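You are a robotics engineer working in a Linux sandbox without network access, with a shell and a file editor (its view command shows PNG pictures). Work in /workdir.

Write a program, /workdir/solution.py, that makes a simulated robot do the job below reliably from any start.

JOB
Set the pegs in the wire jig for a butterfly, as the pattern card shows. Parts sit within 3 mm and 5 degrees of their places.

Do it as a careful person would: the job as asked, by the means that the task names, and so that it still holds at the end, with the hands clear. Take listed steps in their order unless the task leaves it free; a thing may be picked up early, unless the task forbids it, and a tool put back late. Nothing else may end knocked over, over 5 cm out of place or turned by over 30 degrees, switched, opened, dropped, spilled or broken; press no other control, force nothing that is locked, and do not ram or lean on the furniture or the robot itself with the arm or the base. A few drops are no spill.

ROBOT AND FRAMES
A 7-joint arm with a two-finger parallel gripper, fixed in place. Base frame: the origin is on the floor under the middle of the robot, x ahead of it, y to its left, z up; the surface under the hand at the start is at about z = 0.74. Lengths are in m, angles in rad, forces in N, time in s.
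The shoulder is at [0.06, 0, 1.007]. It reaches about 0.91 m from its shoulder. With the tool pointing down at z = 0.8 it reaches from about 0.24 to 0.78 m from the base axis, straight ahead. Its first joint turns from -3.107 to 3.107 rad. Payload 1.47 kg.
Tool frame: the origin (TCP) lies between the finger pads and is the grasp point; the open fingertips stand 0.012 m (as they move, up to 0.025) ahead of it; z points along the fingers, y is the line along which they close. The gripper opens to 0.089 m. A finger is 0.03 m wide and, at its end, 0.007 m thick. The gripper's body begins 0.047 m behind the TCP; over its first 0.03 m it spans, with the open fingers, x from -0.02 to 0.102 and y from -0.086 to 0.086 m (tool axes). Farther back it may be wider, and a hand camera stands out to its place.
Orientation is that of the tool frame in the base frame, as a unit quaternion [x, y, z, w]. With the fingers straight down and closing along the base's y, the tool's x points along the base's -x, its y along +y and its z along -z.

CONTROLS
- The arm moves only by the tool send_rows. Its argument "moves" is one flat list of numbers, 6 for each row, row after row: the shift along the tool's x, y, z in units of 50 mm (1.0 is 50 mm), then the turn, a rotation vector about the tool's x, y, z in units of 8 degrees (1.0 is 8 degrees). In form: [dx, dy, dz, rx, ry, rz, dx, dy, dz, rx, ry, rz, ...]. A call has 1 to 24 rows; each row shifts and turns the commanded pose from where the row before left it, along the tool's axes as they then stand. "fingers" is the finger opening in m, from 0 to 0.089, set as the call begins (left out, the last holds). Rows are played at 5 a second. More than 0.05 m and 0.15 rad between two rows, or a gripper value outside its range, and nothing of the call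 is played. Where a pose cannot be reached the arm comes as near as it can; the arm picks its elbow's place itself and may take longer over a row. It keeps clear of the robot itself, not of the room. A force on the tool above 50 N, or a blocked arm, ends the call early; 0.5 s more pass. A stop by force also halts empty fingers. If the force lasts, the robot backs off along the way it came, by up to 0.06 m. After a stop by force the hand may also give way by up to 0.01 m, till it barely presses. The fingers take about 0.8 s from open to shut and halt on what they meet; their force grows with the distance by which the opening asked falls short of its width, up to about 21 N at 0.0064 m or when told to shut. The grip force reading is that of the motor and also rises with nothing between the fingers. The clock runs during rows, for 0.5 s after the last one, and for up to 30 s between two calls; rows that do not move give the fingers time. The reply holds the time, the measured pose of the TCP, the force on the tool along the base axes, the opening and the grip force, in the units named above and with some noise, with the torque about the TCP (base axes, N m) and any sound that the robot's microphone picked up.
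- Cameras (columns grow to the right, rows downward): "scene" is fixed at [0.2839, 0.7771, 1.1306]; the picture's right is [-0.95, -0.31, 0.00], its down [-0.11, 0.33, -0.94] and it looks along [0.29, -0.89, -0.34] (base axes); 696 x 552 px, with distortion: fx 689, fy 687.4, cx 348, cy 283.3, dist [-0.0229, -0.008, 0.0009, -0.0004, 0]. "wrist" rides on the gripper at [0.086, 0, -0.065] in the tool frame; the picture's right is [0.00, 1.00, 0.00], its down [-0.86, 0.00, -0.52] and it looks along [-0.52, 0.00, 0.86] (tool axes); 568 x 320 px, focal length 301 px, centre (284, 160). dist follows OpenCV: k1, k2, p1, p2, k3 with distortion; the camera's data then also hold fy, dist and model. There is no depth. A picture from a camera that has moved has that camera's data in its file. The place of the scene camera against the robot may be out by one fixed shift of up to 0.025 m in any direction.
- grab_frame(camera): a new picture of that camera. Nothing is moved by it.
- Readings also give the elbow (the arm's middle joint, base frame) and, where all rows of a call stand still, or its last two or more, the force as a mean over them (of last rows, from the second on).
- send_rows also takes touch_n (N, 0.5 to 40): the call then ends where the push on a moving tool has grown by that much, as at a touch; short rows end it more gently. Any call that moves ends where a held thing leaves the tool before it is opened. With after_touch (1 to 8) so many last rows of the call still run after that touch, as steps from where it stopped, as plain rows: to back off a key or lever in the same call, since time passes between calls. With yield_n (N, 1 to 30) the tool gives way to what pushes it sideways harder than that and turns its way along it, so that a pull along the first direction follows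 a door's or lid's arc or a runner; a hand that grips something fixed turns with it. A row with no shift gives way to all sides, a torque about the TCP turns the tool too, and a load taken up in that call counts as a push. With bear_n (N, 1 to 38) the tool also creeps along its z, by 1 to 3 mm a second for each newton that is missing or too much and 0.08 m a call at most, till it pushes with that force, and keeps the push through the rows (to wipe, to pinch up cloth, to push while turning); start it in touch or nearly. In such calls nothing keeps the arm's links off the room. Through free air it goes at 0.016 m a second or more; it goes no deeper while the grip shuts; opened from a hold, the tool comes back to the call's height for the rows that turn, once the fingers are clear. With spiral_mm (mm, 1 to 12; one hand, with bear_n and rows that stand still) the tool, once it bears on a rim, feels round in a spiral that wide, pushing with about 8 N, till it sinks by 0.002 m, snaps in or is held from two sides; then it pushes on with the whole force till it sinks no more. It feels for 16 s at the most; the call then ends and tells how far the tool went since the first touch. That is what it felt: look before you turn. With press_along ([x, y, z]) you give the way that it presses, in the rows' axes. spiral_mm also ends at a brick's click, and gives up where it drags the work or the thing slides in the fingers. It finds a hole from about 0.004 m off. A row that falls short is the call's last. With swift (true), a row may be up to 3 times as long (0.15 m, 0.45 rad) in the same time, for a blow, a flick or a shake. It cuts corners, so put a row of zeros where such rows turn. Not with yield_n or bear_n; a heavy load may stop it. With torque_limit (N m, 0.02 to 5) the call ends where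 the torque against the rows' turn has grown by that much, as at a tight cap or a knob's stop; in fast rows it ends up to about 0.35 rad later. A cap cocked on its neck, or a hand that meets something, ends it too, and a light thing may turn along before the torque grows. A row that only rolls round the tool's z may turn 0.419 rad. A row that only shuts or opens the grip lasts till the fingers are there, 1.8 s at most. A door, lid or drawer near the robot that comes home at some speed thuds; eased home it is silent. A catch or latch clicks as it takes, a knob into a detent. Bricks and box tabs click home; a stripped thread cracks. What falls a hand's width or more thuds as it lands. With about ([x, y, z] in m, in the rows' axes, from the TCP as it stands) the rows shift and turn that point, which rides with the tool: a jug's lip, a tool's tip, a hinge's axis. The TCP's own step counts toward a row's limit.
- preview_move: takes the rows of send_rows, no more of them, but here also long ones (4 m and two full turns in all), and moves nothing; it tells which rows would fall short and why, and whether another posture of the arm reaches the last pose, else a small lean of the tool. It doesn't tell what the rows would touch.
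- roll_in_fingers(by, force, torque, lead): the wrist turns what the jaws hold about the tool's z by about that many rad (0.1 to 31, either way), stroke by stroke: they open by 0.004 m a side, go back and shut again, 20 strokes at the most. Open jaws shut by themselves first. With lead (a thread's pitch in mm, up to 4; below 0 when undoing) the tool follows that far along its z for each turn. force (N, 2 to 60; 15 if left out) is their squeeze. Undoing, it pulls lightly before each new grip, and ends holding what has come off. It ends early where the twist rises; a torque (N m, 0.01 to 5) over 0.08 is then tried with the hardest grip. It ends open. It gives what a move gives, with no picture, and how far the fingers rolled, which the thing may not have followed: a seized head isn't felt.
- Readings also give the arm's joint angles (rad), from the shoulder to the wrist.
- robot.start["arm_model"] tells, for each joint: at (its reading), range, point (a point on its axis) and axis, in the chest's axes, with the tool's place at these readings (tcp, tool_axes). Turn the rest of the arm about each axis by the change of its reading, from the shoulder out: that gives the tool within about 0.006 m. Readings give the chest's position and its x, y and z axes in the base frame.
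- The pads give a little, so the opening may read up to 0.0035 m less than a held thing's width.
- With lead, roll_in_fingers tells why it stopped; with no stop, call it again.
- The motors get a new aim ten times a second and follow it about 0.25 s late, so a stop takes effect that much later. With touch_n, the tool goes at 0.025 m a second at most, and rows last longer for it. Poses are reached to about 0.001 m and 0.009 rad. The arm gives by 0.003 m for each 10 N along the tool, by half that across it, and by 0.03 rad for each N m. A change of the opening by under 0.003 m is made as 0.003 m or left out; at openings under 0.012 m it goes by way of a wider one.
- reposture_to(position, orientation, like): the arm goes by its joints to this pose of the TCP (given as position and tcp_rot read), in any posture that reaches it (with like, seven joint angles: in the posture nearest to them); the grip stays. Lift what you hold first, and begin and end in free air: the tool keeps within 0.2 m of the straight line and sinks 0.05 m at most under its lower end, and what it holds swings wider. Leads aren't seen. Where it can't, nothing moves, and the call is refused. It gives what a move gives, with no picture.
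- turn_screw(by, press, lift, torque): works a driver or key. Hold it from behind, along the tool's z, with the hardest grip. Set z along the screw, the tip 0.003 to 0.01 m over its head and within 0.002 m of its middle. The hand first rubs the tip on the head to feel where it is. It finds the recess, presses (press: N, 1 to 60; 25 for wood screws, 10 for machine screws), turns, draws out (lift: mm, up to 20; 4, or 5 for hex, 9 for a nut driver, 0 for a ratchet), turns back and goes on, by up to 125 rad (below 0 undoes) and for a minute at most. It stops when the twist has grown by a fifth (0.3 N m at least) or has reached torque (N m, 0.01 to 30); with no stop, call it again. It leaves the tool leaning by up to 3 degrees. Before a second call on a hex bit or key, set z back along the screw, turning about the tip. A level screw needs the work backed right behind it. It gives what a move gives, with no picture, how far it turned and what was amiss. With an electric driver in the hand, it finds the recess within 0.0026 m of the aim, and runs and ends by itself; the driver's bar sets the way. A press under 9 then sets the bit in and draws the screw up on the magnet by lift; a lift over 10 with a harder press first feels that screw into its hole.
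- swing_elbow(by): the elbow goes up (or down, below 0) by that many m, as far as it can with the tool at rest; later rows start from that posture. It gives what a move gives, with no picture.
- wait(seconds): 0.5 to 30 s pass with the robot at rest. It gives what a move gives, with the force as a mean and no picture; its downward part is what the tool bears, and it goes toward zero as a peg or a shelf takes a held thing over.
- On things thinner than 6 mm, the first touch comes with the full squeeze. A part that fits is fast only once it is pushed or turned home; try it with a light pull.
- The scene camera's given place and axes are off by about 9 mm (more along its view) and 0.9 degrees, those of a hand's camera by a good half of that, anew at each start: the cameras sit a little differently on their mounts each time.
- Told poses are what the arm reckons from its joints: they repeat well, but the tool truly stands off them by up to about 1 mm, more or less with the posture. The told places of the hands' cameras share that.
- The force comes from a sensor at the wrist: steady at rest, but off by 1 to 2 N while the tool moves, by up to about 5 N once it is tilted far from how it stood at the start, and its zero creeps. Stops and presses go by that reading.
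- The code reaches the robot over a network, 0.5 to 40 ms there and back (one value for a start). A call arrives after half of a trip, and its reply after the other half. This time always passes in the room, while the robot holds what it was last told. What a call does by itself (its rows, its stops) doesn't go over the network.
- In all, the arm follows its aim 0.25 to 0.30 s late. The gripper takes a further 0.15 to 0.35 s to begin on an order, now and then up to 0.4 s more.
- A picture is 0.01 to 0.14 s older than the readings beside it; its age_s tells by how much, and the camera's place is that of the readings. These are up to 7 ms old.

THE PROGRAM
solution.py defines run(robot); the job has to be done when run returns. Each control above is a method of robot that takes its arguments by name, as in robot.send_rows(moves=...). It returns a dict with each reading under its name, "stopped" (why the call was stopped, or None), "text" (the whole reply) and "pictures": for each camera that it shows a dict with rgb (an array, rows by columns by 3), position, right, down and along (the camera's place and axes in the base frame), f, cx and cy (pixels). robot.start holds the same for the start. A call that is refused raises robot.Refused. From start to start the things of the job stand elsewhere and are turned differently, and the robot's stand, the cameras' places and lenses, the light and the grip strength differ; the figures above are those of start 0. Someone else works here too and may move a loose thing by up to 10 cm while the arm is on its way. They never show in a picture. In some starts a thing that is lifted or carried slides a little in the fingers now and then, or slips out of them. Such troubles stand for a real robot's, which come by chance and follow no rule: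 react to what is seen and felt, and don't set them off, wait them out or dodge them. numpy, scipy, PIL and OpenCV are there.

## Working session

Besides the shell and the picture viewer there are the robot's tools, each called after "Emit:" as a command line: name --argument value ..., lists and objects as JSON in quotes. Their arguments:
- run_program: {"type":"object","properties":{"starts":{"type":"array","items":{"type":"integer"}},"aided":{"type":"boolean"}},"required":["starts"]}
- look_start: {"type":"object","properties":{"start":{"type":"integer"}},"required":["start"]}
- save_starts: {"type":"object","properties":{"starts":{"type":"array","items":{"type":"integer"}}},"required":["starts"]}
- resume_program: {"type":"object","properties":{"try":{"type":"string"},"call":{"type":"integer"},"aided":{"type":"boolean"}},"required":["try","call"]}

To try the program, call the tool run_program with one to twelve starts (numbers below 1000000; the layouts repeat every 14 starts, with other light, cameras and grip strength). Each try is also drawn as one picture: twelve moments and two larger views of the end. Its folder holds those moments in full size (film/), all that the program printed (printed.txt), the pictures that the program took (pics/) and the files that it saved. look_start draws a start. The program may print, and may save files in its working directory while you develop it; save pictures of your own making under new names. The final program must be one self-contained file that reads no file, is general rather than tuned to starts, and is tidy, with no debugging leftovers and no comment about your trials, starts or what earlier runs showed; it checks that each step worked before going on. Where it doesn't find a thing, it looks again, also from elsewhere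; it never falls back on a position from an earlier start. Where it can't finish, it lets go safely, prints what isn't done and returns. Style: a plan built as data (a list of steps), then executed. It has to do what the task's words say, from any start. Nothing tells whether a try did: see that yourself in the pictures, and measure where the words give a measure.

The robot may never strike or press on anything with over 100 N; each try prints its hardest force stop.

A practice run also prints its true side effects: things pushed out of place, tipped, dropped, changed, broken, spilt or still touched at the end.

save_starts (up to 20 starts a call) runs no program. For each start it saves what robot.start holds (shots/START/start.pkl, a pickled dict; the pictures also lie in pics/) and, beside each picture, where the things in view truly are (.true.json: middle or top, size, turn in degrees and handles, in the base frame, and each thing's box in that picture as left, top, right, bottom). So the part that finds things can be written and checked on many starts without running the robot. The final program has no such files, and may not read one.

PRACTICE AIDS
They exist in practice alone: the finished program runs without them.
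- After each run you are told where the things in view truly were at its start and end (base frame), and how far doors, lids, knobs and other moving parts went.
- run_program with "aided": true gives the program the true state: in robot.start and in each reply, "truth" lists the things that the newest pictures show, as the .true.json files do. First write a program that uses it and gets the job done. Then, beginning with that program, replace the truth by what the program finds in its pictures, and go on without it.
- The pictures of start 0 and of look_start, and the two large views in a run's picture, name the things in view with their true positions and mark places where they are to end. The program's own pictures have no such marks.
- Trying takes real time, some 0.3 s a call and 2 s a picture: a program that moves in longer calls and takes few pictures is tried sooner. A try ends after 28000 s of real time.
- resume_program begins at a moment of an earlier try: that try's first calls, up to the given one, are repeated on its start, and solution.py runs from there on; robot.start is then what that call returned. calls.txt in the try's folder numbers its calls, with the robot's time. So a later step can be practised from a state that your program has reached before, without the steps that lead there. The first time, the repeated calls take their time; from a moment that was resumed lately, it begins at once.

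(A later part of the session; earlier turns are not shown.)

View /workdir/v/a.png

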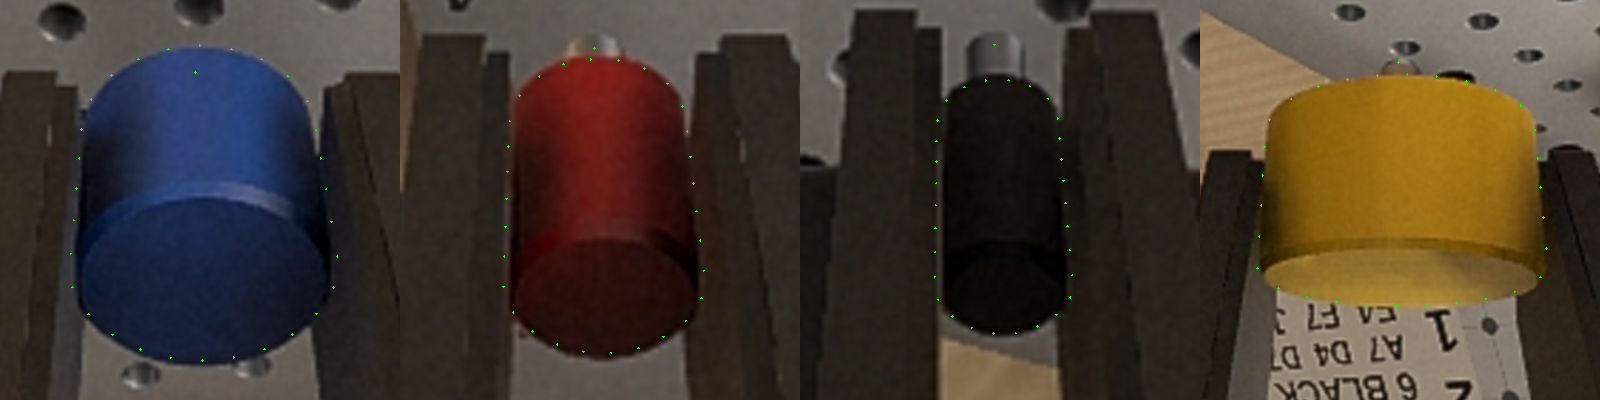

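```bash
cd /workdir && wc -l src/*.py && cat build.py && cat src/a_base.py
```

```text
  222 src/a_base.py
  251 src/b_view.py
  143 src/c_things.py
  255 src/d_find.py
   54 src/dev_collect.py
   35 src/dev_kin.py
   66 src/e_arm.py
  192 src/f_plan.py
  322 src/g_job.py
 1540 total
import glob,sys
src='\n\n'.join(open(f).read().rstrip('\n')+'\n' for f in sorted(glob.glob('/workdir/src/[a-z]_*.py')))
open('/workdir/lib.py','w').write(src)
if len(sys.argv)>1:
    extra=open(sys.argv[2]).read() if len(sys.argv)>2 else ''
    open('/workdir/solution.py','w').write(src+('\n\n'+extra if extra else ''))
"""Set the pegs in the wire jig as the pattern card shows.

All lengths are in metres and all angles in radians, in the robot's base frame unless said otherwise.
"""
import copy
import time
from collections import Counter
from dataclasses import dataclass, field, replace

import cv2
import numpy as np
from scipy import ndimage
from scipy.linalg import block_diag
from scipy.optimize import least_squares
from scipy.spatial import cKDTree
from scipy.spatial.transform import Rotation

MM = 0.001
DEG = np.pi / 180
UP = np.array([0.0, 0.0, 1.0])
TOOL_DOWN = np.diag([-1.0, 1.0, -1.0])

TABLE_Z = 0.74
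HEAD_RADIUS = {"yellow": 18 * MM, "blue": 12.5 * MM, "red": 8 * MM, "black": 5.5 * MM}
HEAD_LENGTH = 20 * MM
CHAMFER = 1 * MM
PIN_LENGTH = 10 * MM
PIN_RADIUS = 3 * MM

COLUMNS = "ABCDEFGHJ"
ROWS = 7
PITCH = 22 * MM
HOLE_RADIUS = 3.75 * MM
JIG_SIZE = np.array([230, 186, 16]) * MM
GRID = np.array([(i - 4, j - 3) for j in range(ROWS) for i in range(len(COLUMNS))], float)
HOLE_NAMES = [f"{column}{j + 1}" for j in range(ROWS) for column in COLUMNS]

BLOCK_SIZE = np.array([200, 110, 18]) * MM
BLOCK_HOLES = np.array([(-75, -30), (-25, -30), (25, -30), (75, -30), (-60, 28), (0, 28), (60, 28)]) * MM

FULL_OPENING = 0.089
WORK_WIDTH = 0.52


class Trouble(Exception):
    """A step did not work out."""


# ---------------------------------------------------------------- geometry

def unit(v):
    return v / np.maximum(np.linalg.norm(v, axis=-1, keepdims=True), 1e-12)


def turn(vector):
    return Rotation.from_rotvec(vector).as_matrix()


def turn_vector(matrix):
    return Rotation.from_matrix(matrix).as_rotvec()


def heading(angle):
    return np.array([np.cos(angle), np.sin(angle), 0.0])


def wrap(angle):
    return (angle + np.pi) % (2 * np.pi) - np.pi


def angle_between(a, b):
    return np.arccos(np.clip(np.dot(a, b), -1, 1))


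def across(axis):
    """Two unit vectors at right angles to an axis and to each other; the first is level."""
    side = np.cross(UP, axis)
    side = unit(side) if np.linalg.norm(side) > 1e-6 else np.array([0.0, 1.0, 0.0])
    return side, np.cross(axis, side)


@dataclass
class Pose:
    p: np.ndarray
    R: np.ndarray

    def __matmul__(self, other):
        return Pose(self.p + self.R @ other.p, self.R @ other.R)

    def inverse(self):
        return Pose(-self.R.T @ self.p, self.R.T)

    def outward(self, points):
        """Points of this frame in the frame around it."""
        return points @ self.R.T + self.p

    def inward(self, points):
        """Points of the frame around it in this frame."""
        return (points - self.p) @ self.R

    def shifted(self, by):
        return Pose(self.p + by, self.R)

    @property
    def yaw(self):
        return np.arctan2(self.R[1, 0], self.R[0, 0])


def level_pose(x, y, z, yaw):
    return Pose(np.array([x, y, z], float), turn(UP * yaw))


def nudge(six):
    """The pose given by a shift and a rotation vector."""
    return Pose(np.asarray(six[:3], float), turn(six[3:6]))


HALF_TURN = level_pose(0, 0, 0, np.pi)


def tool_axes(yaw, lean=0.0):
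    """Fingers down with the camera looking along yaw; a positive lean points them forward."""
    return turn(UP * yaw) @ turn([0, -lean, 0]) @ TOOL_DOWN


def box_corners(low, high):
    return np.array([(x, y, z) for x in (low[0], high[0]) for y in (low[1], high[1]) for z in (low[2], high[2])])


def box_distance(points, low, high):
    """Signed distance from a box that is square to the points' axes."""
    over = np.maximum(np.asarray(low) - points, points - np.asarray(high))
    return np.linalg.norm(np.maximum(over, 0), axis=-1) + np.minimum(over.max(axis=-1), 0)


# ---------------------------------------------------------------- the hand and the arm

def fingertip(opening):
    """How far the fingertips stand ahead of the TCP; they swing on a linkage."""
    return np.sqrt(0.055 ** 2 - (opening / 2 - 0.009) ** 2) - 0.0295


def finger_boxes(opening):
    """Blade, root and linkage of both fingers as (low, high) corners in the tool frame."""
    tip, boxes = fingertip(opening), []
    for half_width, thickness, back, front in ((15, 7, 42, 0), (15, 13, 55, 16), (12, 43, 95, 50)):
        for side in (1, -1):
            y = sorted((side * opening / 2, side * (opening / 2 + thickness * MM)))
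            boxes.append(((-half_width * MM, y[0], tip - back * MM), (half_width * MM, y[1], tip - front * MM)))
    return boxes


BODY_BOXES = [
    ((-0.022, -0.052, -0.080), (0.022, 0.052, -0.047)),
    ((-0.038, -0.052, -0.150), (0.038, 0.052, -0.080)),
    ((-0.053, -0.020, -0.115), (-0.020, 0.020, -0.072)),
    ((0.070, -0.016, -0.095), (0.106, 0.016, -0.054)),
    ((-0.042, -0.042, -0.290), (0.042, 0.042, -0.150)),
]


def hand_corners(opening):
    """The points of the hand that would meet a flat face first; the fingertips' corners are rounded."""
    corners = np.vstack([box_corners(*box) for box in finger_boxes(opening) + BODY_BOXES])
    front = corners[:, 2] == corners[:, 2].max()
    return np.vstack([corners[~front], corners[front] - 2 * MM * UP, corners[front] * [13 / 15, 1, 1]])


class Kinematics:
    """Forward and inverse kinematics for many poses at once, with the elbow kept up."""

    LAST_JOINT_LIMIT = 2.88

    def __init__(self, start):
        model, chest = start["arm_model"], np.array(start["chest position"])
        self.at = np.array(model["at"])
        self.limits = np.array(model["range"])
        self.points = np.array(model["point"]) + chest
        self.axes = unit(np.array(model["axis"]))
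        self.tool = Pose(np.array(model["tcp"]) + chest, turn(turn_vector(np.array(model["tool_axes"]).T)))

    def forward(self, q):
        """TCP positions, tool axes, and each joint's point and axis, for rows of joint angles."""
        R, p, points, axes = np.tile(np.eye(3), (len(q), 1, 1)), np.zeros((len(q), 3)), [], []
        for i in range(7):
            points.append(R @ self.points[i] + p)
            axes.append(R @ self.axes[i])
            R = R @ turn(np.outer(q[:, i] - self.at[i], self.axes[i]))
            p = points[-1] - R @ self.points[i]
        return R @ self.tool.p + p, R @ self.tool.R, np.stack(points, 1), np.stack(axes, 1)

    def solve(self, poses):
        """Joint angles for each pose, and whether they reach it well inside the joints' limits."""
        p, R = np.array([pose.p for pose in poses]), np.array([pose.R for pose in poses])
        (bent, bent_ok), (raised, raised_ok) = (self.descend(p, R, wrist) for wrist in (0.9, -0.6))
        better = raised_ok & (~bent_ok | (np.abs(raised[:, 4]) < np.abs(bent[:, 4]) - 0.1))
        return np.where(better[:, None], raised, bent), bent_ok | raised_ok

    def descend(self, p, R, wrist):
        """Damped least squares, from a posture with the wrist bent by that much."""
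        offset = p - self.points[0]
        q = np.tile([0.0, 0.35, 0.0, 1.9, 0.0, wrist, 0.0], (len(p), 1))
        q[:, 0] = np.arctan2(offset[:, 1], offset[:, 0])
        miss = Rotation.from_matrix(self.forward(q)[1].transpose(0, 2, 1) @ R).as_quat()
        q[:, 6] = 2 * np.arctan2(miss[:, 2], miss[:, 3])
        for step in range(40):
            q[:, 6] = wrap(q[:, 6])
            now_p, now_R, points, axes = self.forward(q)
            error = np.hstack([p - now_p, 0.3 * turn_vector(R @ now_R.transpose(0, 2, 1))])
            J = np.concatenate([np.cross(axes, now_p[:, None] - points), 0.3 * axes], 2)
            inverse = J @ np.linalg.inv(J.transpose(0, 2, 1) @ J + (1e-3 if step < 10 else 2e-5) * np.eye(6))
            wish = np.zeros_like(q)
            if step < 32:
                wish[:, 2] = -0.5 * q[:, 2]
                if step >= 12:
                    wish[:, 6] = -4 * np.sign(q[:, 6]) * np.maximum(np.abs(q[:, 6]) - 2.7, 0)
            error_left = error - np.einsum("nj,njk->nk", wish, J)
            change = wish + np.einsum("njk,nk->nj", inverse, error_left)
            q += change * np.minimum(1, 0.35 / np.abs(change).max(axis=1, keepdims=True))
        inside = ((q > self.limits[:, 0] + 0.15) & (q < self.limits[:, 1] - 0.15)).all(axis=1)
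        easy = (np.abs(q[:, 6]) < self.LAST_JOINT_LIMIT) & (np.abs(q[:, 2]) < 0.8) & (q[:, 3] > 0.68)
        return q, inside & easy & (np.abs(q[:, 4]) < 2.2) & (np.linalg.norm(error, axis=1) < 5e-4)
```

```bash
cd /workdir && cat src/b_view.py src/c_things.py
```

```text
# ---------------------------------------------------------------- pictures

def told_camera(picture):
    axes = np.array([picture["right"], picture["down"], picture["along"]]).T
    return Pose(np.array(picture["position"], float), turn(turn_vector(axes)))


@dataclass
class Calibration:
    """The camera's told place on the tool, its true place against the told one, and its colour cast."""
    mount: Pose
    correction: Pose = field(default_factory=lambda: nudge(np.zeros(6)))
    cast: np.ndarray = field(default_factory=lambda: np.zeros(3))


class View:
    """One picture of the wrist camera, with the pose that it was taken from."""

    def __init__(self, picture, opening, calibration):
        self.rgb = picture["rgb"].astype(np.float32)
        self.focal = picture["f"]
        self.centre = np.array([picture["cx"], picture["cy"]]) - 0.5
        self.told = told_camera(picture)
        self.tool = self.told @ calibration.mount.inverse()
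        self.opening = opening
        self.calibrate(calibration)

    def calibrate(self, calibration):
        self.camera = self.told @ calibration.correction
        self.fingers = self.cover([self.tool.outward(box_corners(*box)) for box in finger_boxes(self.opening)])
        self.free = 1 - cv2.dilate(self.fingers, np.ones((11, 11), np.uint8))
        self.shade = np.log(self.rgb.mean(axis=2) + 12)
        red, green, blue = cv2.split(np.log(cv2.GaussianBlur(self.rgb, (0, 0), 0.6) + 12) - np.float32(calibration.cast))
        self.warmth = red - blue
        hues = {"red": red - 2 * green + blue - 0.3, "yellow": 2.1 * green - 1.1 * red - blue - 0.27, "blue": blue - red - 0.2}
        self.hues = {colour: np.clip(hue / 0.3 + 0.5, 0, 1) for colour, hue in hues.items()}
        darkness = -(red + green + blue) / 3
        self.looks = dict(self.hues, blue=0.5 * darkness - 1.5 * np.clip(self.warmth, -0.3, 0.6),
                          black=darkness - 2 * np.minimum(np.maximum(self.warmth, -2 * self.warmth), 0.6))
        self.plain = np.float32(np.max(list(hues.values()), axis=0) < 0)

    def seen_from(self, frame):
        """The same picture with the camera's place given in another frame."""
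        other = copy.copy(self)
        other.camera = frame.inverse() @ self.camera
        return other

    def project(self, points):
        local = self.camera.inward(points)
        return local[..., :2] / np.maximum(local[..., 2:], 1e-3) * self.focal + self.centre

    def rays(self, pixels):
        flat = (np.asarray(pixels, float) - self.centre) / self.focal
        return unit(np.concatenate([flat, np.ones_like(flat[..., :1])], axis=-1)) @ self.camera.R.T

    def at_height(self, pixels, z):
        rays = self.rays(pixels)
        return self.camera.p + rays * (z - self.camera.p[2]) / np.minimum(rays[..., 2:], -1e-3)

    def scale(self, point):
        """Pixels per metre at a point."""
        return self.focal / np.maximum(self.camera.inward(point)[..., 2], 1e-3)

    def cover(self, solids):
        """A mask of the convex solids given by their corners."""
        mask = np.zeros(self.rgb.shape[:2], np.uint8)
        for corners in solids:
            corners = corners[self.camera.inward(corners)[:, 2] > 0.01]
            if len(corners) > 2:
                cv2.fillConvexPoly(mask, cv2.convexHull(np.rint(self.project(corners) * 8).astype(np.int32)), 1, shift=3)
        return mask.astype(np.float32)

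    def shows(self, points):
        """Whether points are in the picture and not behind the fingers."""
        return sample(self.free, self.project(points)) > 0.99


def sample(image, pixels):
    """The image at fractional pixels; zero outside it."""
    flat = np.asarray(pixels, np.float32).reshape(-1, 2)
    padded = np.resize(flat, (len(flat) // 512 + 1, 512, 2)) if len(flat) else np.zeros((1, 512, 2), np.float32)
    values = cv2.remap(image, padded, None, cv2.INTER_LINEAR).reshape(-1, *image.shape[2:])
    return values[:len(flat)].reshape(pixels.shape[:-1] + image.shape[2:])


def level_grid(view, z, step):
    """Points of the level plane at z around the middle of the picture, and their pixels."""
    middle = view.at_height(view.centre, z)
    span = np.arange(-0.36, 0.36, step)
    plane = np.stack(np.broadcast_arrays(middle[0] + span[:, None], middle[1] + span, z), axis=-1)
    return plane, view.project(plane)


def disc(diameter):
    return cv2.getStructuringElement(cv2.MORPH_ELLIPSE, (diameter, diameter))


def dark_spots(view, z, radius, contrast):
    """Small dark spots of about that radius on the level plane at z."""
    plane, pixels = level_grid(view, z, radius / 3)
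    shade = sample(view.shade, pixels)
    usable = ndimage.minimum_filter(sample(view.free, pixels), 9) > 0.99
    hollow = cv2.morphologyEx(cv2.GaussianBlur(shade, (0, 0), 0.8), cv2.MORPH_BLACKHAT, disc(11))
    hollow = cv2.GaussianBlur(hollow, (0, 0), 1.8)
    ring = np.zeros((15, 15), np.uint8)
    cv2.circle(ring, (7, 7), 7, 1)
    peaks = (hollow == ndimage.maximum_filter(hollow, 9)) & (hollow > contrast) & usable
    peaks &= (cv2.dilate(hollow, ring) < 0.7 * hollow) & (view.scale(plane) * radius > 1.2)
    return plane[peaks]


def match_pattern(view, spots, pattern, z, span, stretch):
    """Level poses at which a pattern of holes fits the spots, as (score, pose), the best first.

    A hole that has its spot counts for a pose, and one in plain view that has none counts against it.
    Pairs of spots that lie span apart give the guesses; stretch is the share by which the height may be off.
    """
    tolerance = 3 * MM
    steps = pattern[:, None] - pattern
    firsts, seconds = np.nonzero(np.abs(np.linalg.norm(steps, axis=2) - span) < MM)
    pairs = spots[:, None, :2] - spots[:, :2]
    heads, tails = np.nonzero(np.triu(np.abs(np.linalg.norm(pairs, axis=2) - span) < 1.5 * MM + stretch * span))
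    if not len(heads):
        return []
    some = np.linspace(0, len(heads) - 1, min(len(heads), 5000 // len(firsts))).astype(int)
    holes, marks = pattern @ [1, 1j], spots[:, :2] @ [1, 1j]
    spin = (marks[heads[some]] - marks[tails[some]])[:, None] / (holes[firsts] - holes[seconds])
    shift = (marks[heads[some], None] - spin * holes[firsts]).ravel()
    spin = spin.ravel()
    tree = cKDTree(spots[:, :2])
    for reach in (2 * tolerance, 2 * tolerance, tolerance, tolerance):
        placed = shift[:, None] + spin[:, None] * holes
        points = np.stack([placed.real, placed.imag, np.full(placed.shape, z)], axis=-1)
        gap, nearest = tree.query(points[..., :2], distance_upper_bound=reach)
        hit = np.isfinite(gap)
        share = hit / np.maximum(hit.sum(axis=1, keepdims=True), 1)
        found = marks[np.where(hit, nearest, 0)]
        hole_mean, found_mean = share @ holes, (share * found).sum(axis=1)
        arms = holes - hole_mean[:, None]
        spin = (share * found * np.conj(arms)).sum(axis=1) / ((share * np.abs(arms) ** 2).sum(axis=1) + 1e-12) + 1e-12
        spin *= np.clip(np.abs(spin), 1 - stretch, 1 + stretch) / np.abs(spin)
        shift = found_mean - spin * hole_mean
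    score = np.where(hit, 1 - 0.5 * (np.minimum(gap, reach) / reach) ** 2, -0.5 * view.shows(points)).sum(axis=1)
    centres = view.camera.p + (np.c_[shift.real, shift.imag, np.full(len(shift), z)] - view.camera.p) / np.abs(spin)[:, None]
    return [(score[i], level_pose(*centres[i], np.angle(spin[i]))) for i in np.argsort(-score)[:200]]


def hole_pixels(view, holes, radius, reach):
    """Where the rims of level holes really lie in the picture, and how clear each of them is."""
    step = reach / 12
    spokes = np.array([heading(a) for a in np.arange(20) * 18 * DEG])
    radii = radius + np.arange(-19, 20) * step
    profile = sample(view.shade, view.project(holes[:, None, None] + spokes[:, None] * radii[:, None]))
    slope = ndimage.gaussian_filter1d(profile, 0.25 * MM / step, axis=2, order=1) * MM / step
    edge = np.sqrt(np.maximum(slope, -0.5 * slope) + 0.01) * (radii > 0)
    shifts = np.array([(x, y, 0) for x in range(-12, 13) for y in range(-12, 13)], float)
    along = shifts @ spokes.T
    index = np.rint(along + 19).astype(int)
    score = edge[:, np.arange(20), index].mean(axis=2)
    weight = np.maximum(score - 0.9 * score.max(axis=1, keepdims=True), 0) + 1e-12
    centres = holes + weight @ shifts * step / weight.sum(axis=1, keepdims=True)
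    clarity = score.max(axis=1) * view.shows(holes[:, None] + spokes * 1.5 * radius).all(axis=1)
    return view.project(centres), clarity


def fit_holes(view, pose, pattern, radius, usable=True, free_tilt=False):
    """The pose of a plate that fits the rims of its holes, and how many of them agree with it."""
    flat = np.c_[pattern, np.zeros(len(pattern))]
    stiffness = np.array([1, 1, 30, 30, 30, 1] if free_tilt else [1, 1, 3e3, 2e3, 2e3, 1], float)
    agree = np.zeros(len(pattern), bool)
    for reach in (3 * MM, 1.2 * MM):
        pixels, clarity = hole_pixels(view, pose.outward(flat), radius, reach)
        good = (clarity > 0.25) & usable
        if good.sum() < 3:
            return pose, 0
        def misses(six, base=pose):
            return view.project((base @ nudge(six)).outward(flat[good])) - pixels[good]
        six = least_squares(lambda six: np.r_[misses(six).ravel(), six * stiffness], np.zeros(6),
                            loss="soft_l1", f_scale=0.3, x_scale=[MM] * 3 + [0.01] * 3).x
        agree = np.linalg.norm(misses(six), axis=1) < 0.9
        pose = pose @ nudge(six)
    return pose, int(agree.sum())


def ink(view, pose, y):
    """How much print there is along a line in the jig's long margin; None if that is out of view."""
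    strip = np.stack(np.broadcast_arrays(np.arange(-95, 96)[:, None] * MM, y + np.arange(-5, 6) * MM, 0), axis=-1)
    points = pose.outward(strip)
    shown = view.shows(points).all(axis=1)
    if shown.sum() < 90:
        return None
    shade = sample(view.shade, view.project(points))
    return np.abs(shade - ndimage.median_filter(shade, (25, 1)))[shown].mean()


def off_plate(view, pose):
    """How many points just inside the jig's outline, at this pose, have another hue than its middle."""
    middles = pose.outward(np.c_[(GRID + 0.5) * PITCH, np.zeros(len(GRID))])
    x, y = JIG_SIZE[:2] / 2 - 5 * MM
    rim = pose.outward(np.array([point for t in np.linspace(-1, 1, 12)
                                 for point in ((t * x, y, 0), (t * x, -y, 0), (x, t * y, 0), (-x, t * y, 0))]))
    inside, border = (sample(view.warmth, view.project(points[view.shows(points)])) for points in (middles, rim))
    return np.sum(np.abs(border - np.median(inside)) > 0.2) if len(inside) else len(rim)


def find_jig(view, z, stretch, before=None):
    """The pose of the jig's top, with x along the letters and y along the numbers, or None.

    The letters stand beside row 1 only, which tells the way round; if they can't be seen, the pose before does.
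    """
    matches = match_pattern(view, dark_spots(view, z, HOLE_RADIUS, 0.07), GRID * PITCH, z, PITCH, stretch)
    distinct = []
    for score, pose in matches:
        if score > max(12, matches[0][0] - 12) and not any(same_plate(pose, other) for _, other in distinct):
            distinct.append((score - 0.7 * off_plate(view, pose), pose))
    if not distinct:
        return None
    best = max(score for score, _ in distinct)
    likely = [pose for score, pose in distinct if score > best - 3]
    if before is not None:
        known = [pose for pose in likely if same_plate(pose, before, 11 * MM + stretch * 0.02)]
        if known:
            return known[0] if np.cos(known[0].yaw - before.yaw) > 0 else known[0] @ HALF_TURN
    near, far = (ink(view, likely[0], side * (JIG_SIZE[1] / 2 - 8 * MM)) for side in (-1, 1))
    if len(likely) > 1 or near is None or far is None or max(near, far) < 1.5 * min(near, far):
        return None
    return likely[0] if near > far else likely[0] @ HALF_TURN


def same_plate(a, b, within=8 * MM):
    return np.linalg.norm((a.p - b.p)[:2]) < within and abs(np.sin(a.yaw - b.yaw)) < 0.1


def solve_hand_eye(sightings, jig):
    """The camera's true pose against its told one, and the jig's pose, from (view, jig as seen) pairs."""
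    def misses(x):
        correction, plate = nudge(x), level_pose(*x[6:])
        out = [x[:3] / (0.01), x[3:6] / (1 * DEG)]
        for view, seen in sightings:
            now = view.told @ correction @ view.camera.inverse() @ seen
            out += [(now.p - plate.p) / (0.4 * MM), turn_vector(now.R @ plate.R.T) / (0.12 * DEG)]
        return np.concatenate(out)
    fit = least_squares(misses, np.r_[np.zeros(6), jig.p, jig.yaw], loss="soft_l1", f_scale=2, x_scale=MM)
    return nudge(fit.x), level_pose(*fit.x[6:]), np.sqrt(np.mean(fit.fun[6:] ** 2))


def colour_cast(views, jig):
    """The camera's colour cast, from the grey of the jig."""
    between = jig.outward(np.c_[(GRID + 0.5) * PITCH, np.zeros(len(GRID))])
    colours = np.log(np.vstack([sample(view.rgb, view.project(between[view.shows(between)])) for view in views]) + 12)
    return np.median(colours - colours.mean(axis=1, keepdims=True), axis=0)
# ---------------------------------------------------------------- the things on the table

@dataclass(eq=False)
class Box:
    """A solid box, given by the pose of its top and its corners in that frame."""
    pose: Pose
    low: np.ndarray
    high: np.ndarray
    holes: np.ndarray = None

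    def distance(self, points):
        return box_distance(self.pose.inward(points), self.low, self.high)

    def corners(self):
        return self.pose.outward(box_corners(self.low, self.high))

    def outline(self):
        """Points along the edges of the top."""
        x, y = (np.linspace(low, high, int((high - low) / (5 * MM))) for low, high in zip(self.low[:2], self.high[:2]))
        flat = [(a, b) for a in x for b in y[[0, -1]]] + [(a, b) for a in x[[0, -1]] for b in y]
        return self.pose.outward(np.c_[flat, np.zeros(len(flat))])

    def hole_points(self):
        return self.pose.outward(np.c_[self.holes, np.zeros(len(self.holes))])

    def hides(self, eye, points):
        """Whether the box stands between the eye and the points."""
        origin = self.pose.inward(eye)
        rays = self.pose.inward(points) - origin + 1e-12
        a, b = (self.low - origin) / rays, (self.high - MM * UP - origin) / rays
        return np.minimum(a, b).max(axis=-1) < np.minimum(np.maximum(a, b).min(axis=-1), 0.995)


def plate(pose, size, holes):
    return Box(pose, size * [-0.5, -0.5, -1], size * [0.5, 0.5, 0], holes)


def jig_at(pose):
    return plate(pose, JIG_SIZE, GRID * PITCH)


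def block_at(pose):
    return plate(pose, BLOCK_SIZE, BLOCK_HOLES)


@dataclass(eq=False)
class Peg:
    """A peg, given by the middle of its head and the direction from there to its pin."""
    colour: str
    middle: np.ndarray
    axis: np.ndarray

    @property
    def radius(self):
        return HEAD_RADIUS[self.colour]

    @property
    def tip(self):
        return self.middle + self.axis * (HEAD_LENGTH / 2 + PIN_LENGTH)

    @property
    def tilt(self):
        return angle_between(self.axis, -UP)

    def carried(self, pose):
        return Peg(self.colour, pose.outward(self.middle), pose.R @ self.axis)

    def ring(self, along, radius, count):
        side, other = across(self.axis)
        angles = np.arange(count)[:, None] * 2 * np.pi / count
        return self.middle + along * self.axis + radius * (np.cos(angles) * side + np.sin(angles) * other)

    def head_points(self, count=8):
        return np.vstack([self.ring(end * HEAD_LENGTH / 2, self.radius, count) for end in (-1, 0, 1)])

    def surface(self):
        return np.vstack([self.head_points(16), self.ring(HEAD_LENGTH / 2 + PIN_LENGTH, PIN_RADIUS, 4)])

    def distance(self, points):
        """Signed distance from the head."""
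        along = (points - self.middle) @ self.axis
        out = np.linalg.norm(points - self.middle - along[..., None] * self.axis, axis=-1)
        return box_distance(np.stack([along, out], axis=-1), [-HEAD_LENGTH / 2, -1], [HEAD_LENGTH / 2, self.radius])

    def overlaps(self, other):
        return other.distance(np.vstack([self.head_points(), self.middle])).min() < -2 * MM

    def outline(self, view, count):
        """Points along the head's outline as a camera sees it, and their outward normals in the picture."""
        rims = np.vstack([self.ring(end * (HEAD_LENGTH / 2 - back), self.radius - CHAMFER + back, 32)
                          for end in (-1, 1) for back in (0, CHAMFER)])
        pixels = view.project(rims)
        hull = cv2.convexHull(pixels.astype(np.float32), returnPoints=False)[:, 0]
        sides = pixels[np.roll(hull, -1)] - pixels[hull]
        ends = np.r_[0, np.cumsum(np.linalg.norm(sides, axis=1))]
        place = np.interp((np.arange(count) + 0.5) / count * ends[-1], ends, np.arange(len(ends)))
        side, share = place.astype(int) % len(hull), place[:, None] % 1
        points = rims[hull[side]] * (1 - share) + rims[np.roll(hull, -1)[side]] * share
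        return points, unit(sides[side, ::-1] * [1, -1])


@dataclass
class Table:
    """What is known of the things on the table."""
    middle: np.ndarray
    z: float = TABLE_Z
    jig: Box = None
    card: Box = None
    blocks: list = field(default_factory=list)
    loose: list = field(default_factory=list)
    seated: dict = field(default_factory=dict)

    @property
    def plates(self):
        return ([self.jig] if self.jig else []) + self.blocks

    @property
    def boxes(self):
        return self.plates + ([self.card] if self.card else [])

    def hole(self, name):
        return self.jig.hole_points()[HOLE_NAMES.index(name)]

    def seat(self, name, colour):
        """A peg as it stands in that hole of the jig."""
        return Peg(colour, self.hole(name) + UP * HEAD_LENGTH / 2, -UP)

    @property
    def pegs(self):
        return self.loose + [self.seat(name, colour) for name, colour in self.seated.items()]

    def height(self, points):
        """The height of whatever flat top lies under the points."""
        z = np.full(points.shape[:-1], self.z)
        for box in self.plates:
            z[(np.abs(box.pose.inward(points)[..., :2]) < box.high[:2]).all(axis=-1)] = box.pose.p[2]
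        return z

    def in_sight(self, view, points):
        shown = view.shows(points)
        for box in self.boxes:
            shown &= ~box.hides(view.camera.p, points)
        return shown
```

```bash
cd /workdir && cat src/d_find.py
```

```text
# ---------------------------------------------------------------- finding the card, the blocks and the pegs

LEAST_SUPPORT = 0.58
CARD_PITCH = 32.8 * MM
CARD_DOT_RADIUS = 3.5 * MM
CARD_SLOPE = 60 * DEG
CARD_BOUNDS = np.array([(-0.172, -0.142, -0.12), (0.275, 0.172, 0)])


def card_marks(view, pose):
    """For each node of the card's lattice the colour of its disc, "" for a bare dot, or None if neither is there."""
    nodes = pose.outward(np.c_[GRID * CARD_PITCH, np.zeros(len(GRID))])
    spokes = np.array([heading(a) for a in (np.arange(8) + 0.5) * 45 * DEG]) @ pose.R.T
    rings = nodes[:, None] + 6.3 * MM * spokes
    paper = np.percentile(sample(view.shade, view.project(nodes[:, None] + 14 * MM * spokes)), 80, axis=1)
    ring_shade = sample(view.shade, view.project(rings)) - paper[:, None]
    centre_shade = sample(view.shade, view.project(nodes)) - paper
    marks = []
    for ring, shade, centre in zip(rings, ring_shade, centre_shade):
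        hues = [colour for colour, hue in view.hues.items() if np.median(sample(hue, view.project(ring))) > 0.5]
        if not view.shows(ring).all():
            marks.append(None)
        elif hues or np.sort(shade)[-2] < -0.35:
            marks.append(hues[0] if hues else "black")
        else:
            marks.append("" if centre < np.sort(shade)[1] - 0.15 else None)
    return marks


def read_card(view, near):
    """The card that leans back at about that point, facing the robot, and its pattern as {hole: colour}; or None."""
    for yaw in np.array([0, 8, -8, 16, -16, 24, -24, 32, -32]) * DEG:
        frame = Pose(near, turn(UP * (yaw - np.pi / 2)) @ turn([CARD_SLOPE, 0, 0]))
        square = view.seen_from(frame)
        spots = dark_spots(square, 0, CARD_DOT_RADIUS, 0.07)
        tried = []
        for score, pose in match_pattern(square, spots, GRID * CARD_PITCH, 0, CARD_PITCH, 0.25):
            if score < 15 or len(tried) == 4 or any(same_plate(pose, other, 0.015) for other in tried):
                continue
            tried.append(pose)
            pose = pose if np.cos(pose.yaw) > 0 else pose @ HALF_TURN
            for _ in range(2):
                pose = fit_holes(square, pose, GRID * CARD_PITCH, CARD_DOT_RADIUS, free_tilt=True)[0]
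            marks = card_marks(view, frame @ pose)
            if None not in marks:
                return Box(frame @ pose, *CARD_BOUNDS), {name: mark for name, mark in zip(HOLE_NAMES, marks) if mark}
    return None


def peg_blobs(view, colour, z):
    """Points on the level plane at z where the picture has a patch that may be a peg of that colour."""
    step = 1.5 * MM
    plane, pixels = level_grid(view, z, step)
    look, free = sample(view.hues.get(colour, view.looks[colour]), pixels), sample(view.free, pixels) > 0.99
    free &= view.scale(plane) * np.abs(view.rays(pixels)[..., 2]) > 500
    if colour == "black":
        look = cv2.morphologyEx(np.where(free, look, look[free].max()), cv2.MORPH_OPEN, disc(5))
        look = cv2.morphologyEx(look, cv2.MORPH_TOPHAT, disc(13))
        patches = (look > 0.25) & (look > 0.6 * ndimage.maximum_filter(look, 11))
    else:
        patches = look > 0.5
    labels, count = ndimage.label(patches & free)
    areas = np.bincount(labels.ravel())[1:] * step ** 2
    centres = np.c_[[ndimage.mean(plane[..., k], labels, np.arange(count) + 1) for k in range(3)]].T.reshape(-1, 3)
    return centres[(areas > 1.2 * HEAD_RADIUS[colour] ** 2) & (areas < 30 * HEAD_RADIUS[colour] ** 2)]


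def find_blocks(views, table):
    """The peg blocks, by the pattern of their holes; a hole with a peg in it counts as well."""
    z, guesses = table.z + BLOCK_SIZE[2], []
    for view in views:
        spots = np.vstack([dark_spots(view, z, HOLE_RADIUS, 0.12)] + [peg_blobs(view, colour, z + 0.008) for colour in HEAD_RADIUS])
        spots = spots[(table.jig.distance(spots) > 0.01) & (table.card.distance(spots) > 0.01)]
        for span in (0.05, 0.06):
            guesses += [(score, pose, view) for score, pose in match_pattern(view, spots, BLOCK_HOLES, z, span, 0.02)[:20]]
    blocks = []
    for score, pose, view in sorted(guesses, key=lambda guess: -guess[0]):
        block = block_at(Pose(np.r_[pose.p[:2], z], pose.R))
        if score > 4.3 and all(other.distance(block.hole_points()).min() > 0.01 for other in blocks + [table.jig]):
            blocks.append(block_at(fit_holes(view, block.pose, BLOCK_HOLES, HOLE_RADIUS)[0]))
    return blocks


def contrast(view, colour, pixels, normals, reach):
    """How much more the picture looks like that colour inside an outline than outside it, from -1 to 1."""
    inside, outside = pixels - reach * normals, pixels + reach * normals
    step = np.tanh((sample(view.looks[colour], inside) - sample(view.looks[colour], outside)) / 0.45)
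    return step * (0.3 + 0.7 * sample(view.plain, outside)) if colour == "black" else step


def support(peg, views, visible, shifts=np.zeros((1, 3)), reach=1.2 * MM):
    """For each shift of the peg: the mean contrast along its outlines, and the share of them that is in sight."""
    total, shown = np.zeros(len(shifts)), np.zeros(len(shifts))
    for view in views:
        points, normals = peg.outline(view, 28)
        points = points + shifts[:, None]
        seen = visible(view, points)
        total += (contrast(view, peg.colour, view.project(points), normals, reach * view.scale(peg.middle)) * seen).mean(axis=1)
        shown += seen.mean(axis=1)
    return total / len(views), shown / len(views)


def resting_poses(colour):
    """The ways in which a peg can rest on a flat top, as (height of the head's middle, axis)."""
    radius, half = HEAD_RADIUS[colour], HEAD_LENGTH / 2
    poses = [(half + PIN_LENGTH, -UP), (half, UP)] + [(radius, heading(yaw)) for yaw in np.arange(0, 180, 15) * DEG]
    lean = np.arctan2(PIN_LENGTH, radius - PIN_RADIUS)
    if lean < 50 * DEG:
        height = radius * np.sin(lean) + half * np.cos(lean)
        poses += [(height, heading(yaw) * np.sin(lean) - UP * np.cos(lean)) for yaw in np.arange(0, 360, 24) * DEG]
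    return poses


def fit_outline(peg, views, visible, play):
    """The peg moved so that its outlines lie on the edges in the pictures.

    visible(view, points) tells which points count. play holds the likely sizes of the change, as the columns of a
    matrix with six rows: a shift of the middle, and a turn about it.
    """
    def moved(x):
        change = play @ x
        return Pose(peg.middle + change[:3], turn(change[3:])) @ Pose(-peg.middle, np.eye(3))
    x, offsets = np.zeros(play.shape[1]), np.linspace(-1, 1, 21)
    for reach in (2.5 * MM, 1.5 * MM, 1.2 * MM):
        rows, misses, weights = [], [], []
        now = peg.carried(moved(x))
        for view in views:
            points, normals = now.outline(view, 60)
            pixels, scale = view.project(points), view.scale(now.middle)
            steps = offsets * max(reach * scale, 2)
            profile = sample(view.looks[peg.colour], pixels[:, None] + normals[:, None] * steps[:, None])
            fall = np.maximum(profile[:, :-4] - profile[:, 4:], 0)
            peak = np.maximum(fall - 0.7 * fall.max(axis=1, keepdims=True), 0) + 1e-9
            misses.append(peak @ steps[2:-2] / peak.sum(axis=1))
            weights.append(np.tanh(fall.sum(axis=1) / 1.6) ** 2 * visible(view, points))
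            motions = [0.01 * (change[:3] + np.cross(change[3:], points - now.middle)) for change in play.T]
            rows.append(np.stack([((view.project(points + m) - pixels) * normals).sum(axis=1) / 0.01 for m in motions], 1))
        rows, misses, weights = np.vstack(rows), np.concatenate(misses), np.concatenate(weights)
        rows, step = np.c_[rows, np.full(len(rows), 0.3)], np.zeros(len(x) + 1)
        for softness in (3, 1.5, 0.8, 0.8):
            weighted = rows.T * weights / (1 + ((misses - rows @ step) / softness) ** 2)
            step = np.linalg.solve(weighted @ rows + np.eye(len(step)), weighted @ misses - np.r_[x, 0])
        x = x + step[:-1]
    return peg.carried(moved(x))


def resting_play(peg, slack=1 * DEG):
    """How far the true pose of a resting peg may be from a guess at it."""
    side, other = across(peg.axis)
    leaning = 20 * DEG < peg.tilt < 70 * DEG
    turns = [max(slack, leaning * 10 * DEG) * side, max(slack, (abs(peg.axis[2]) < 0.95) * 10 * DEG) * other]
    return block_diag(np.diag([3, 3, 1]) * MM, np.transpose(turns))


def pin_contrast(peg, views, table):
    """How much more detail the pictures have across the place of the pin than beside it."""
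    total = 0
    for view in views:
        line = peg.middle + peg.axis * (HEAD_LENGTH / 2 + np.arange(2, 10)[:, None] * MM)
        side = unit(np.cross(peg.axis, peg.middle - view.camera.p))
        profile = sample(view.shade, view.project(line[:, None] + side * np.arange(-7, 7.1, 0.5)[:, None] * MM))
        towards = unit(view.camera.p - peg.middle)
        clear = np.linalg.norm(np.cross(towards, peg.axis)) * np.arange(2, 10) * MM > -peg.radius * (towards @ peg.axis)
        seen = table.in_sight(view, line) & clear
        if seen.sum() >= 3:
            bends = np.abs(np.diff(profile[seen].mean(axis=0), 2))
            total += seen.mean() * (bends[6:-6].sum() - np.r_[bends[:5], bends[-5:]].sum())
    return total


def fit_resting(colour, near, views, table, span=7.5 * MM):
    """The resting peg near that point which fits the pictures best, and its support; or (None, 0)."""
    views = [view for view in views if view.shows(near)]
    steps = np.arange(-span, span + 1e-6, 1.5 * MM)
    shifts = np.array([(x, y, 0) for x in steps for y in steps])
    floors = table.height(near + shifts)
    guesses = []
    for floor in np.unique(floors) if views else []:
        for height, axis in resting_poses(colour):
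            peg, places = Peg(colour, np.r_[near[:2], floor + height], axis), shifts[floors == floor]
            for box in table.plates:
                places = places[box.distance(peg.head_points() + places[:, None]).min(axis=1) > -2.5 * MM]
            if len(places):
                scores = support(peg, views, table.in_sight, places, 1.8 * MM)[0]
                guesses.append((scores.max(), replace(peg, middle=peg.middle + places[scores.argmax()])))
    guesses.sort(key=lambda guess: -guess[0])
    fits = []
    for rough, guess in guesses[:3]:
        for slack, penalty in ((0.5 * DEG, 0), (15 * DEG, 0.1)) if rough > max(0.1, 0.85 * guesses[0][0]) else ():
            peg = fit_outline(guess, views, table.in_sight, resting_play(guess, slack))
            (score,), (shown,) = support(peg, views, table.in_sight)
            fits.append((score - penalty * shown, score / max(shown, min(1, 1.2 / len(views))), peg))
    if not fits:
        return None, 0
    _, score, peg = max(fits, key=lambda fit: fit[0])
    if abs(peg.axis[2]) < 0.35:
        peg = max(peg, replace(peg, axis=-peg.axis), key=lambda way: pin_contrast(way, views, table))
    elif peg.axis[2] > 0.9 and any(np.linalg.norm((box.hole_points() - peg.middle)[:, :2], axis=1).min() < 3 * MM
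                                   for box in table.plates):
        peg = replace(peg, axis=-peg.axis)
    return peg, score


def find_pegs(views, table, known):
    """The pegs that the pictures show besides the known ones."""
    found = list(known)
    for colour in HEAD_RADIUS:
        blobs = np.vstack([peg_blobs(view, colour, table.z + 0.016) for view in views])
        blobs = blobs[(table.card.distance(blobs) > 15 * MM) & (np.abs(blobs - table.middle) < [0.33, 0.6, 1]).all(axis=1)]
        while len(blobs):
            close = np.linalg.norm(blobs[:, None] - blobs, axis=2) < 9 * MM
            group = close[close.sum(axis=1).argmax()]
            near, blobs = blobs[group].mean(axis=0), blobs[~group]
            if group.sum() < 0.3 * sum(table.in_sight(view, near + UP * 0.01) for view in views):
                continue
            if all(np.linalg.norm((near - peg.middle)[:2]) > peg.radius + 6 * MM for peg in found):
                peg, score = fit_resting(colour, near, views, table)
                if score > LEAST_SUPPORT and not any(peg.overlaps(other) for other in found):
                    found.append(peg)
    return found[len(known):]


def agreement(peg, views, visible):
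    """The mean contrast along those parts of the peg's outlines that are in sight; 0 if too little is."""
    (score,), (shown,) = support(peg, views, visible)
    return score / max(shown, 0.4 / len(views))


def is_seated(peg, views, table):
    """Whether the pictures show that peg standing fully in its hole."""
    views = [view for view in views if table.in_sight(view, peg.head_points()).mean() > 0.6]
    if not views:
        return False
    fitted = fit_outline(peg, views, table.in_sight, np.eye(6, 3) * [0.3 * MM, 0.3 * MM, 2 * MM])
    return agreement(fitted, views, table.in_sight) > 0.5 and np.linalg.norm(fitted.middle - peg.middle) < 2.5 * MM


def beside_fingers(view, points):
    return sample(1 - cv2.dilate(view.fingers, disc(5)), view.project(points)) > 0.99


def fit_held(held, view):
    """The peg in the tool's frame as the picture shows it between the fingers, and how well it agrees."""
    view = view.seen_from(view.tool)
    steps = np.arange(-9, 9.1, 1.5) * MM
    shifts = np.array([(x, 0, z) for x in steps for z in steps])
    guesses = []
    for swing in np.arange(-48, 49, 8) * DEG:
        peg = replace(held, axis=turn([0, swing, 0]) @ held.axis)
        scores, shown = support(peg, [view], beside_fingers, shifts, 1.5 * MM)
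        scores = scores / np.maximum(shown, 0.35) - 12 * np.linalg.norm(shifts, axis=1) - 0.25 * abs(swing)
        guesses.append((scores.max(), replace(peg, middle=peg.middle + shifts[scores.argmax()])))
    guess = max(guesses, key=lambda guess: guess[0])[1]
    peg = fit_outline(guess, [view], beside_fingers, np.diag([1 * MM, 0.3 * MM, 0.5 * MM, 0, 2 * DEG, 0])[:, [0, 1, 2, 4]])
    return peg, agreement(peg, [view], beside_fingers)
```

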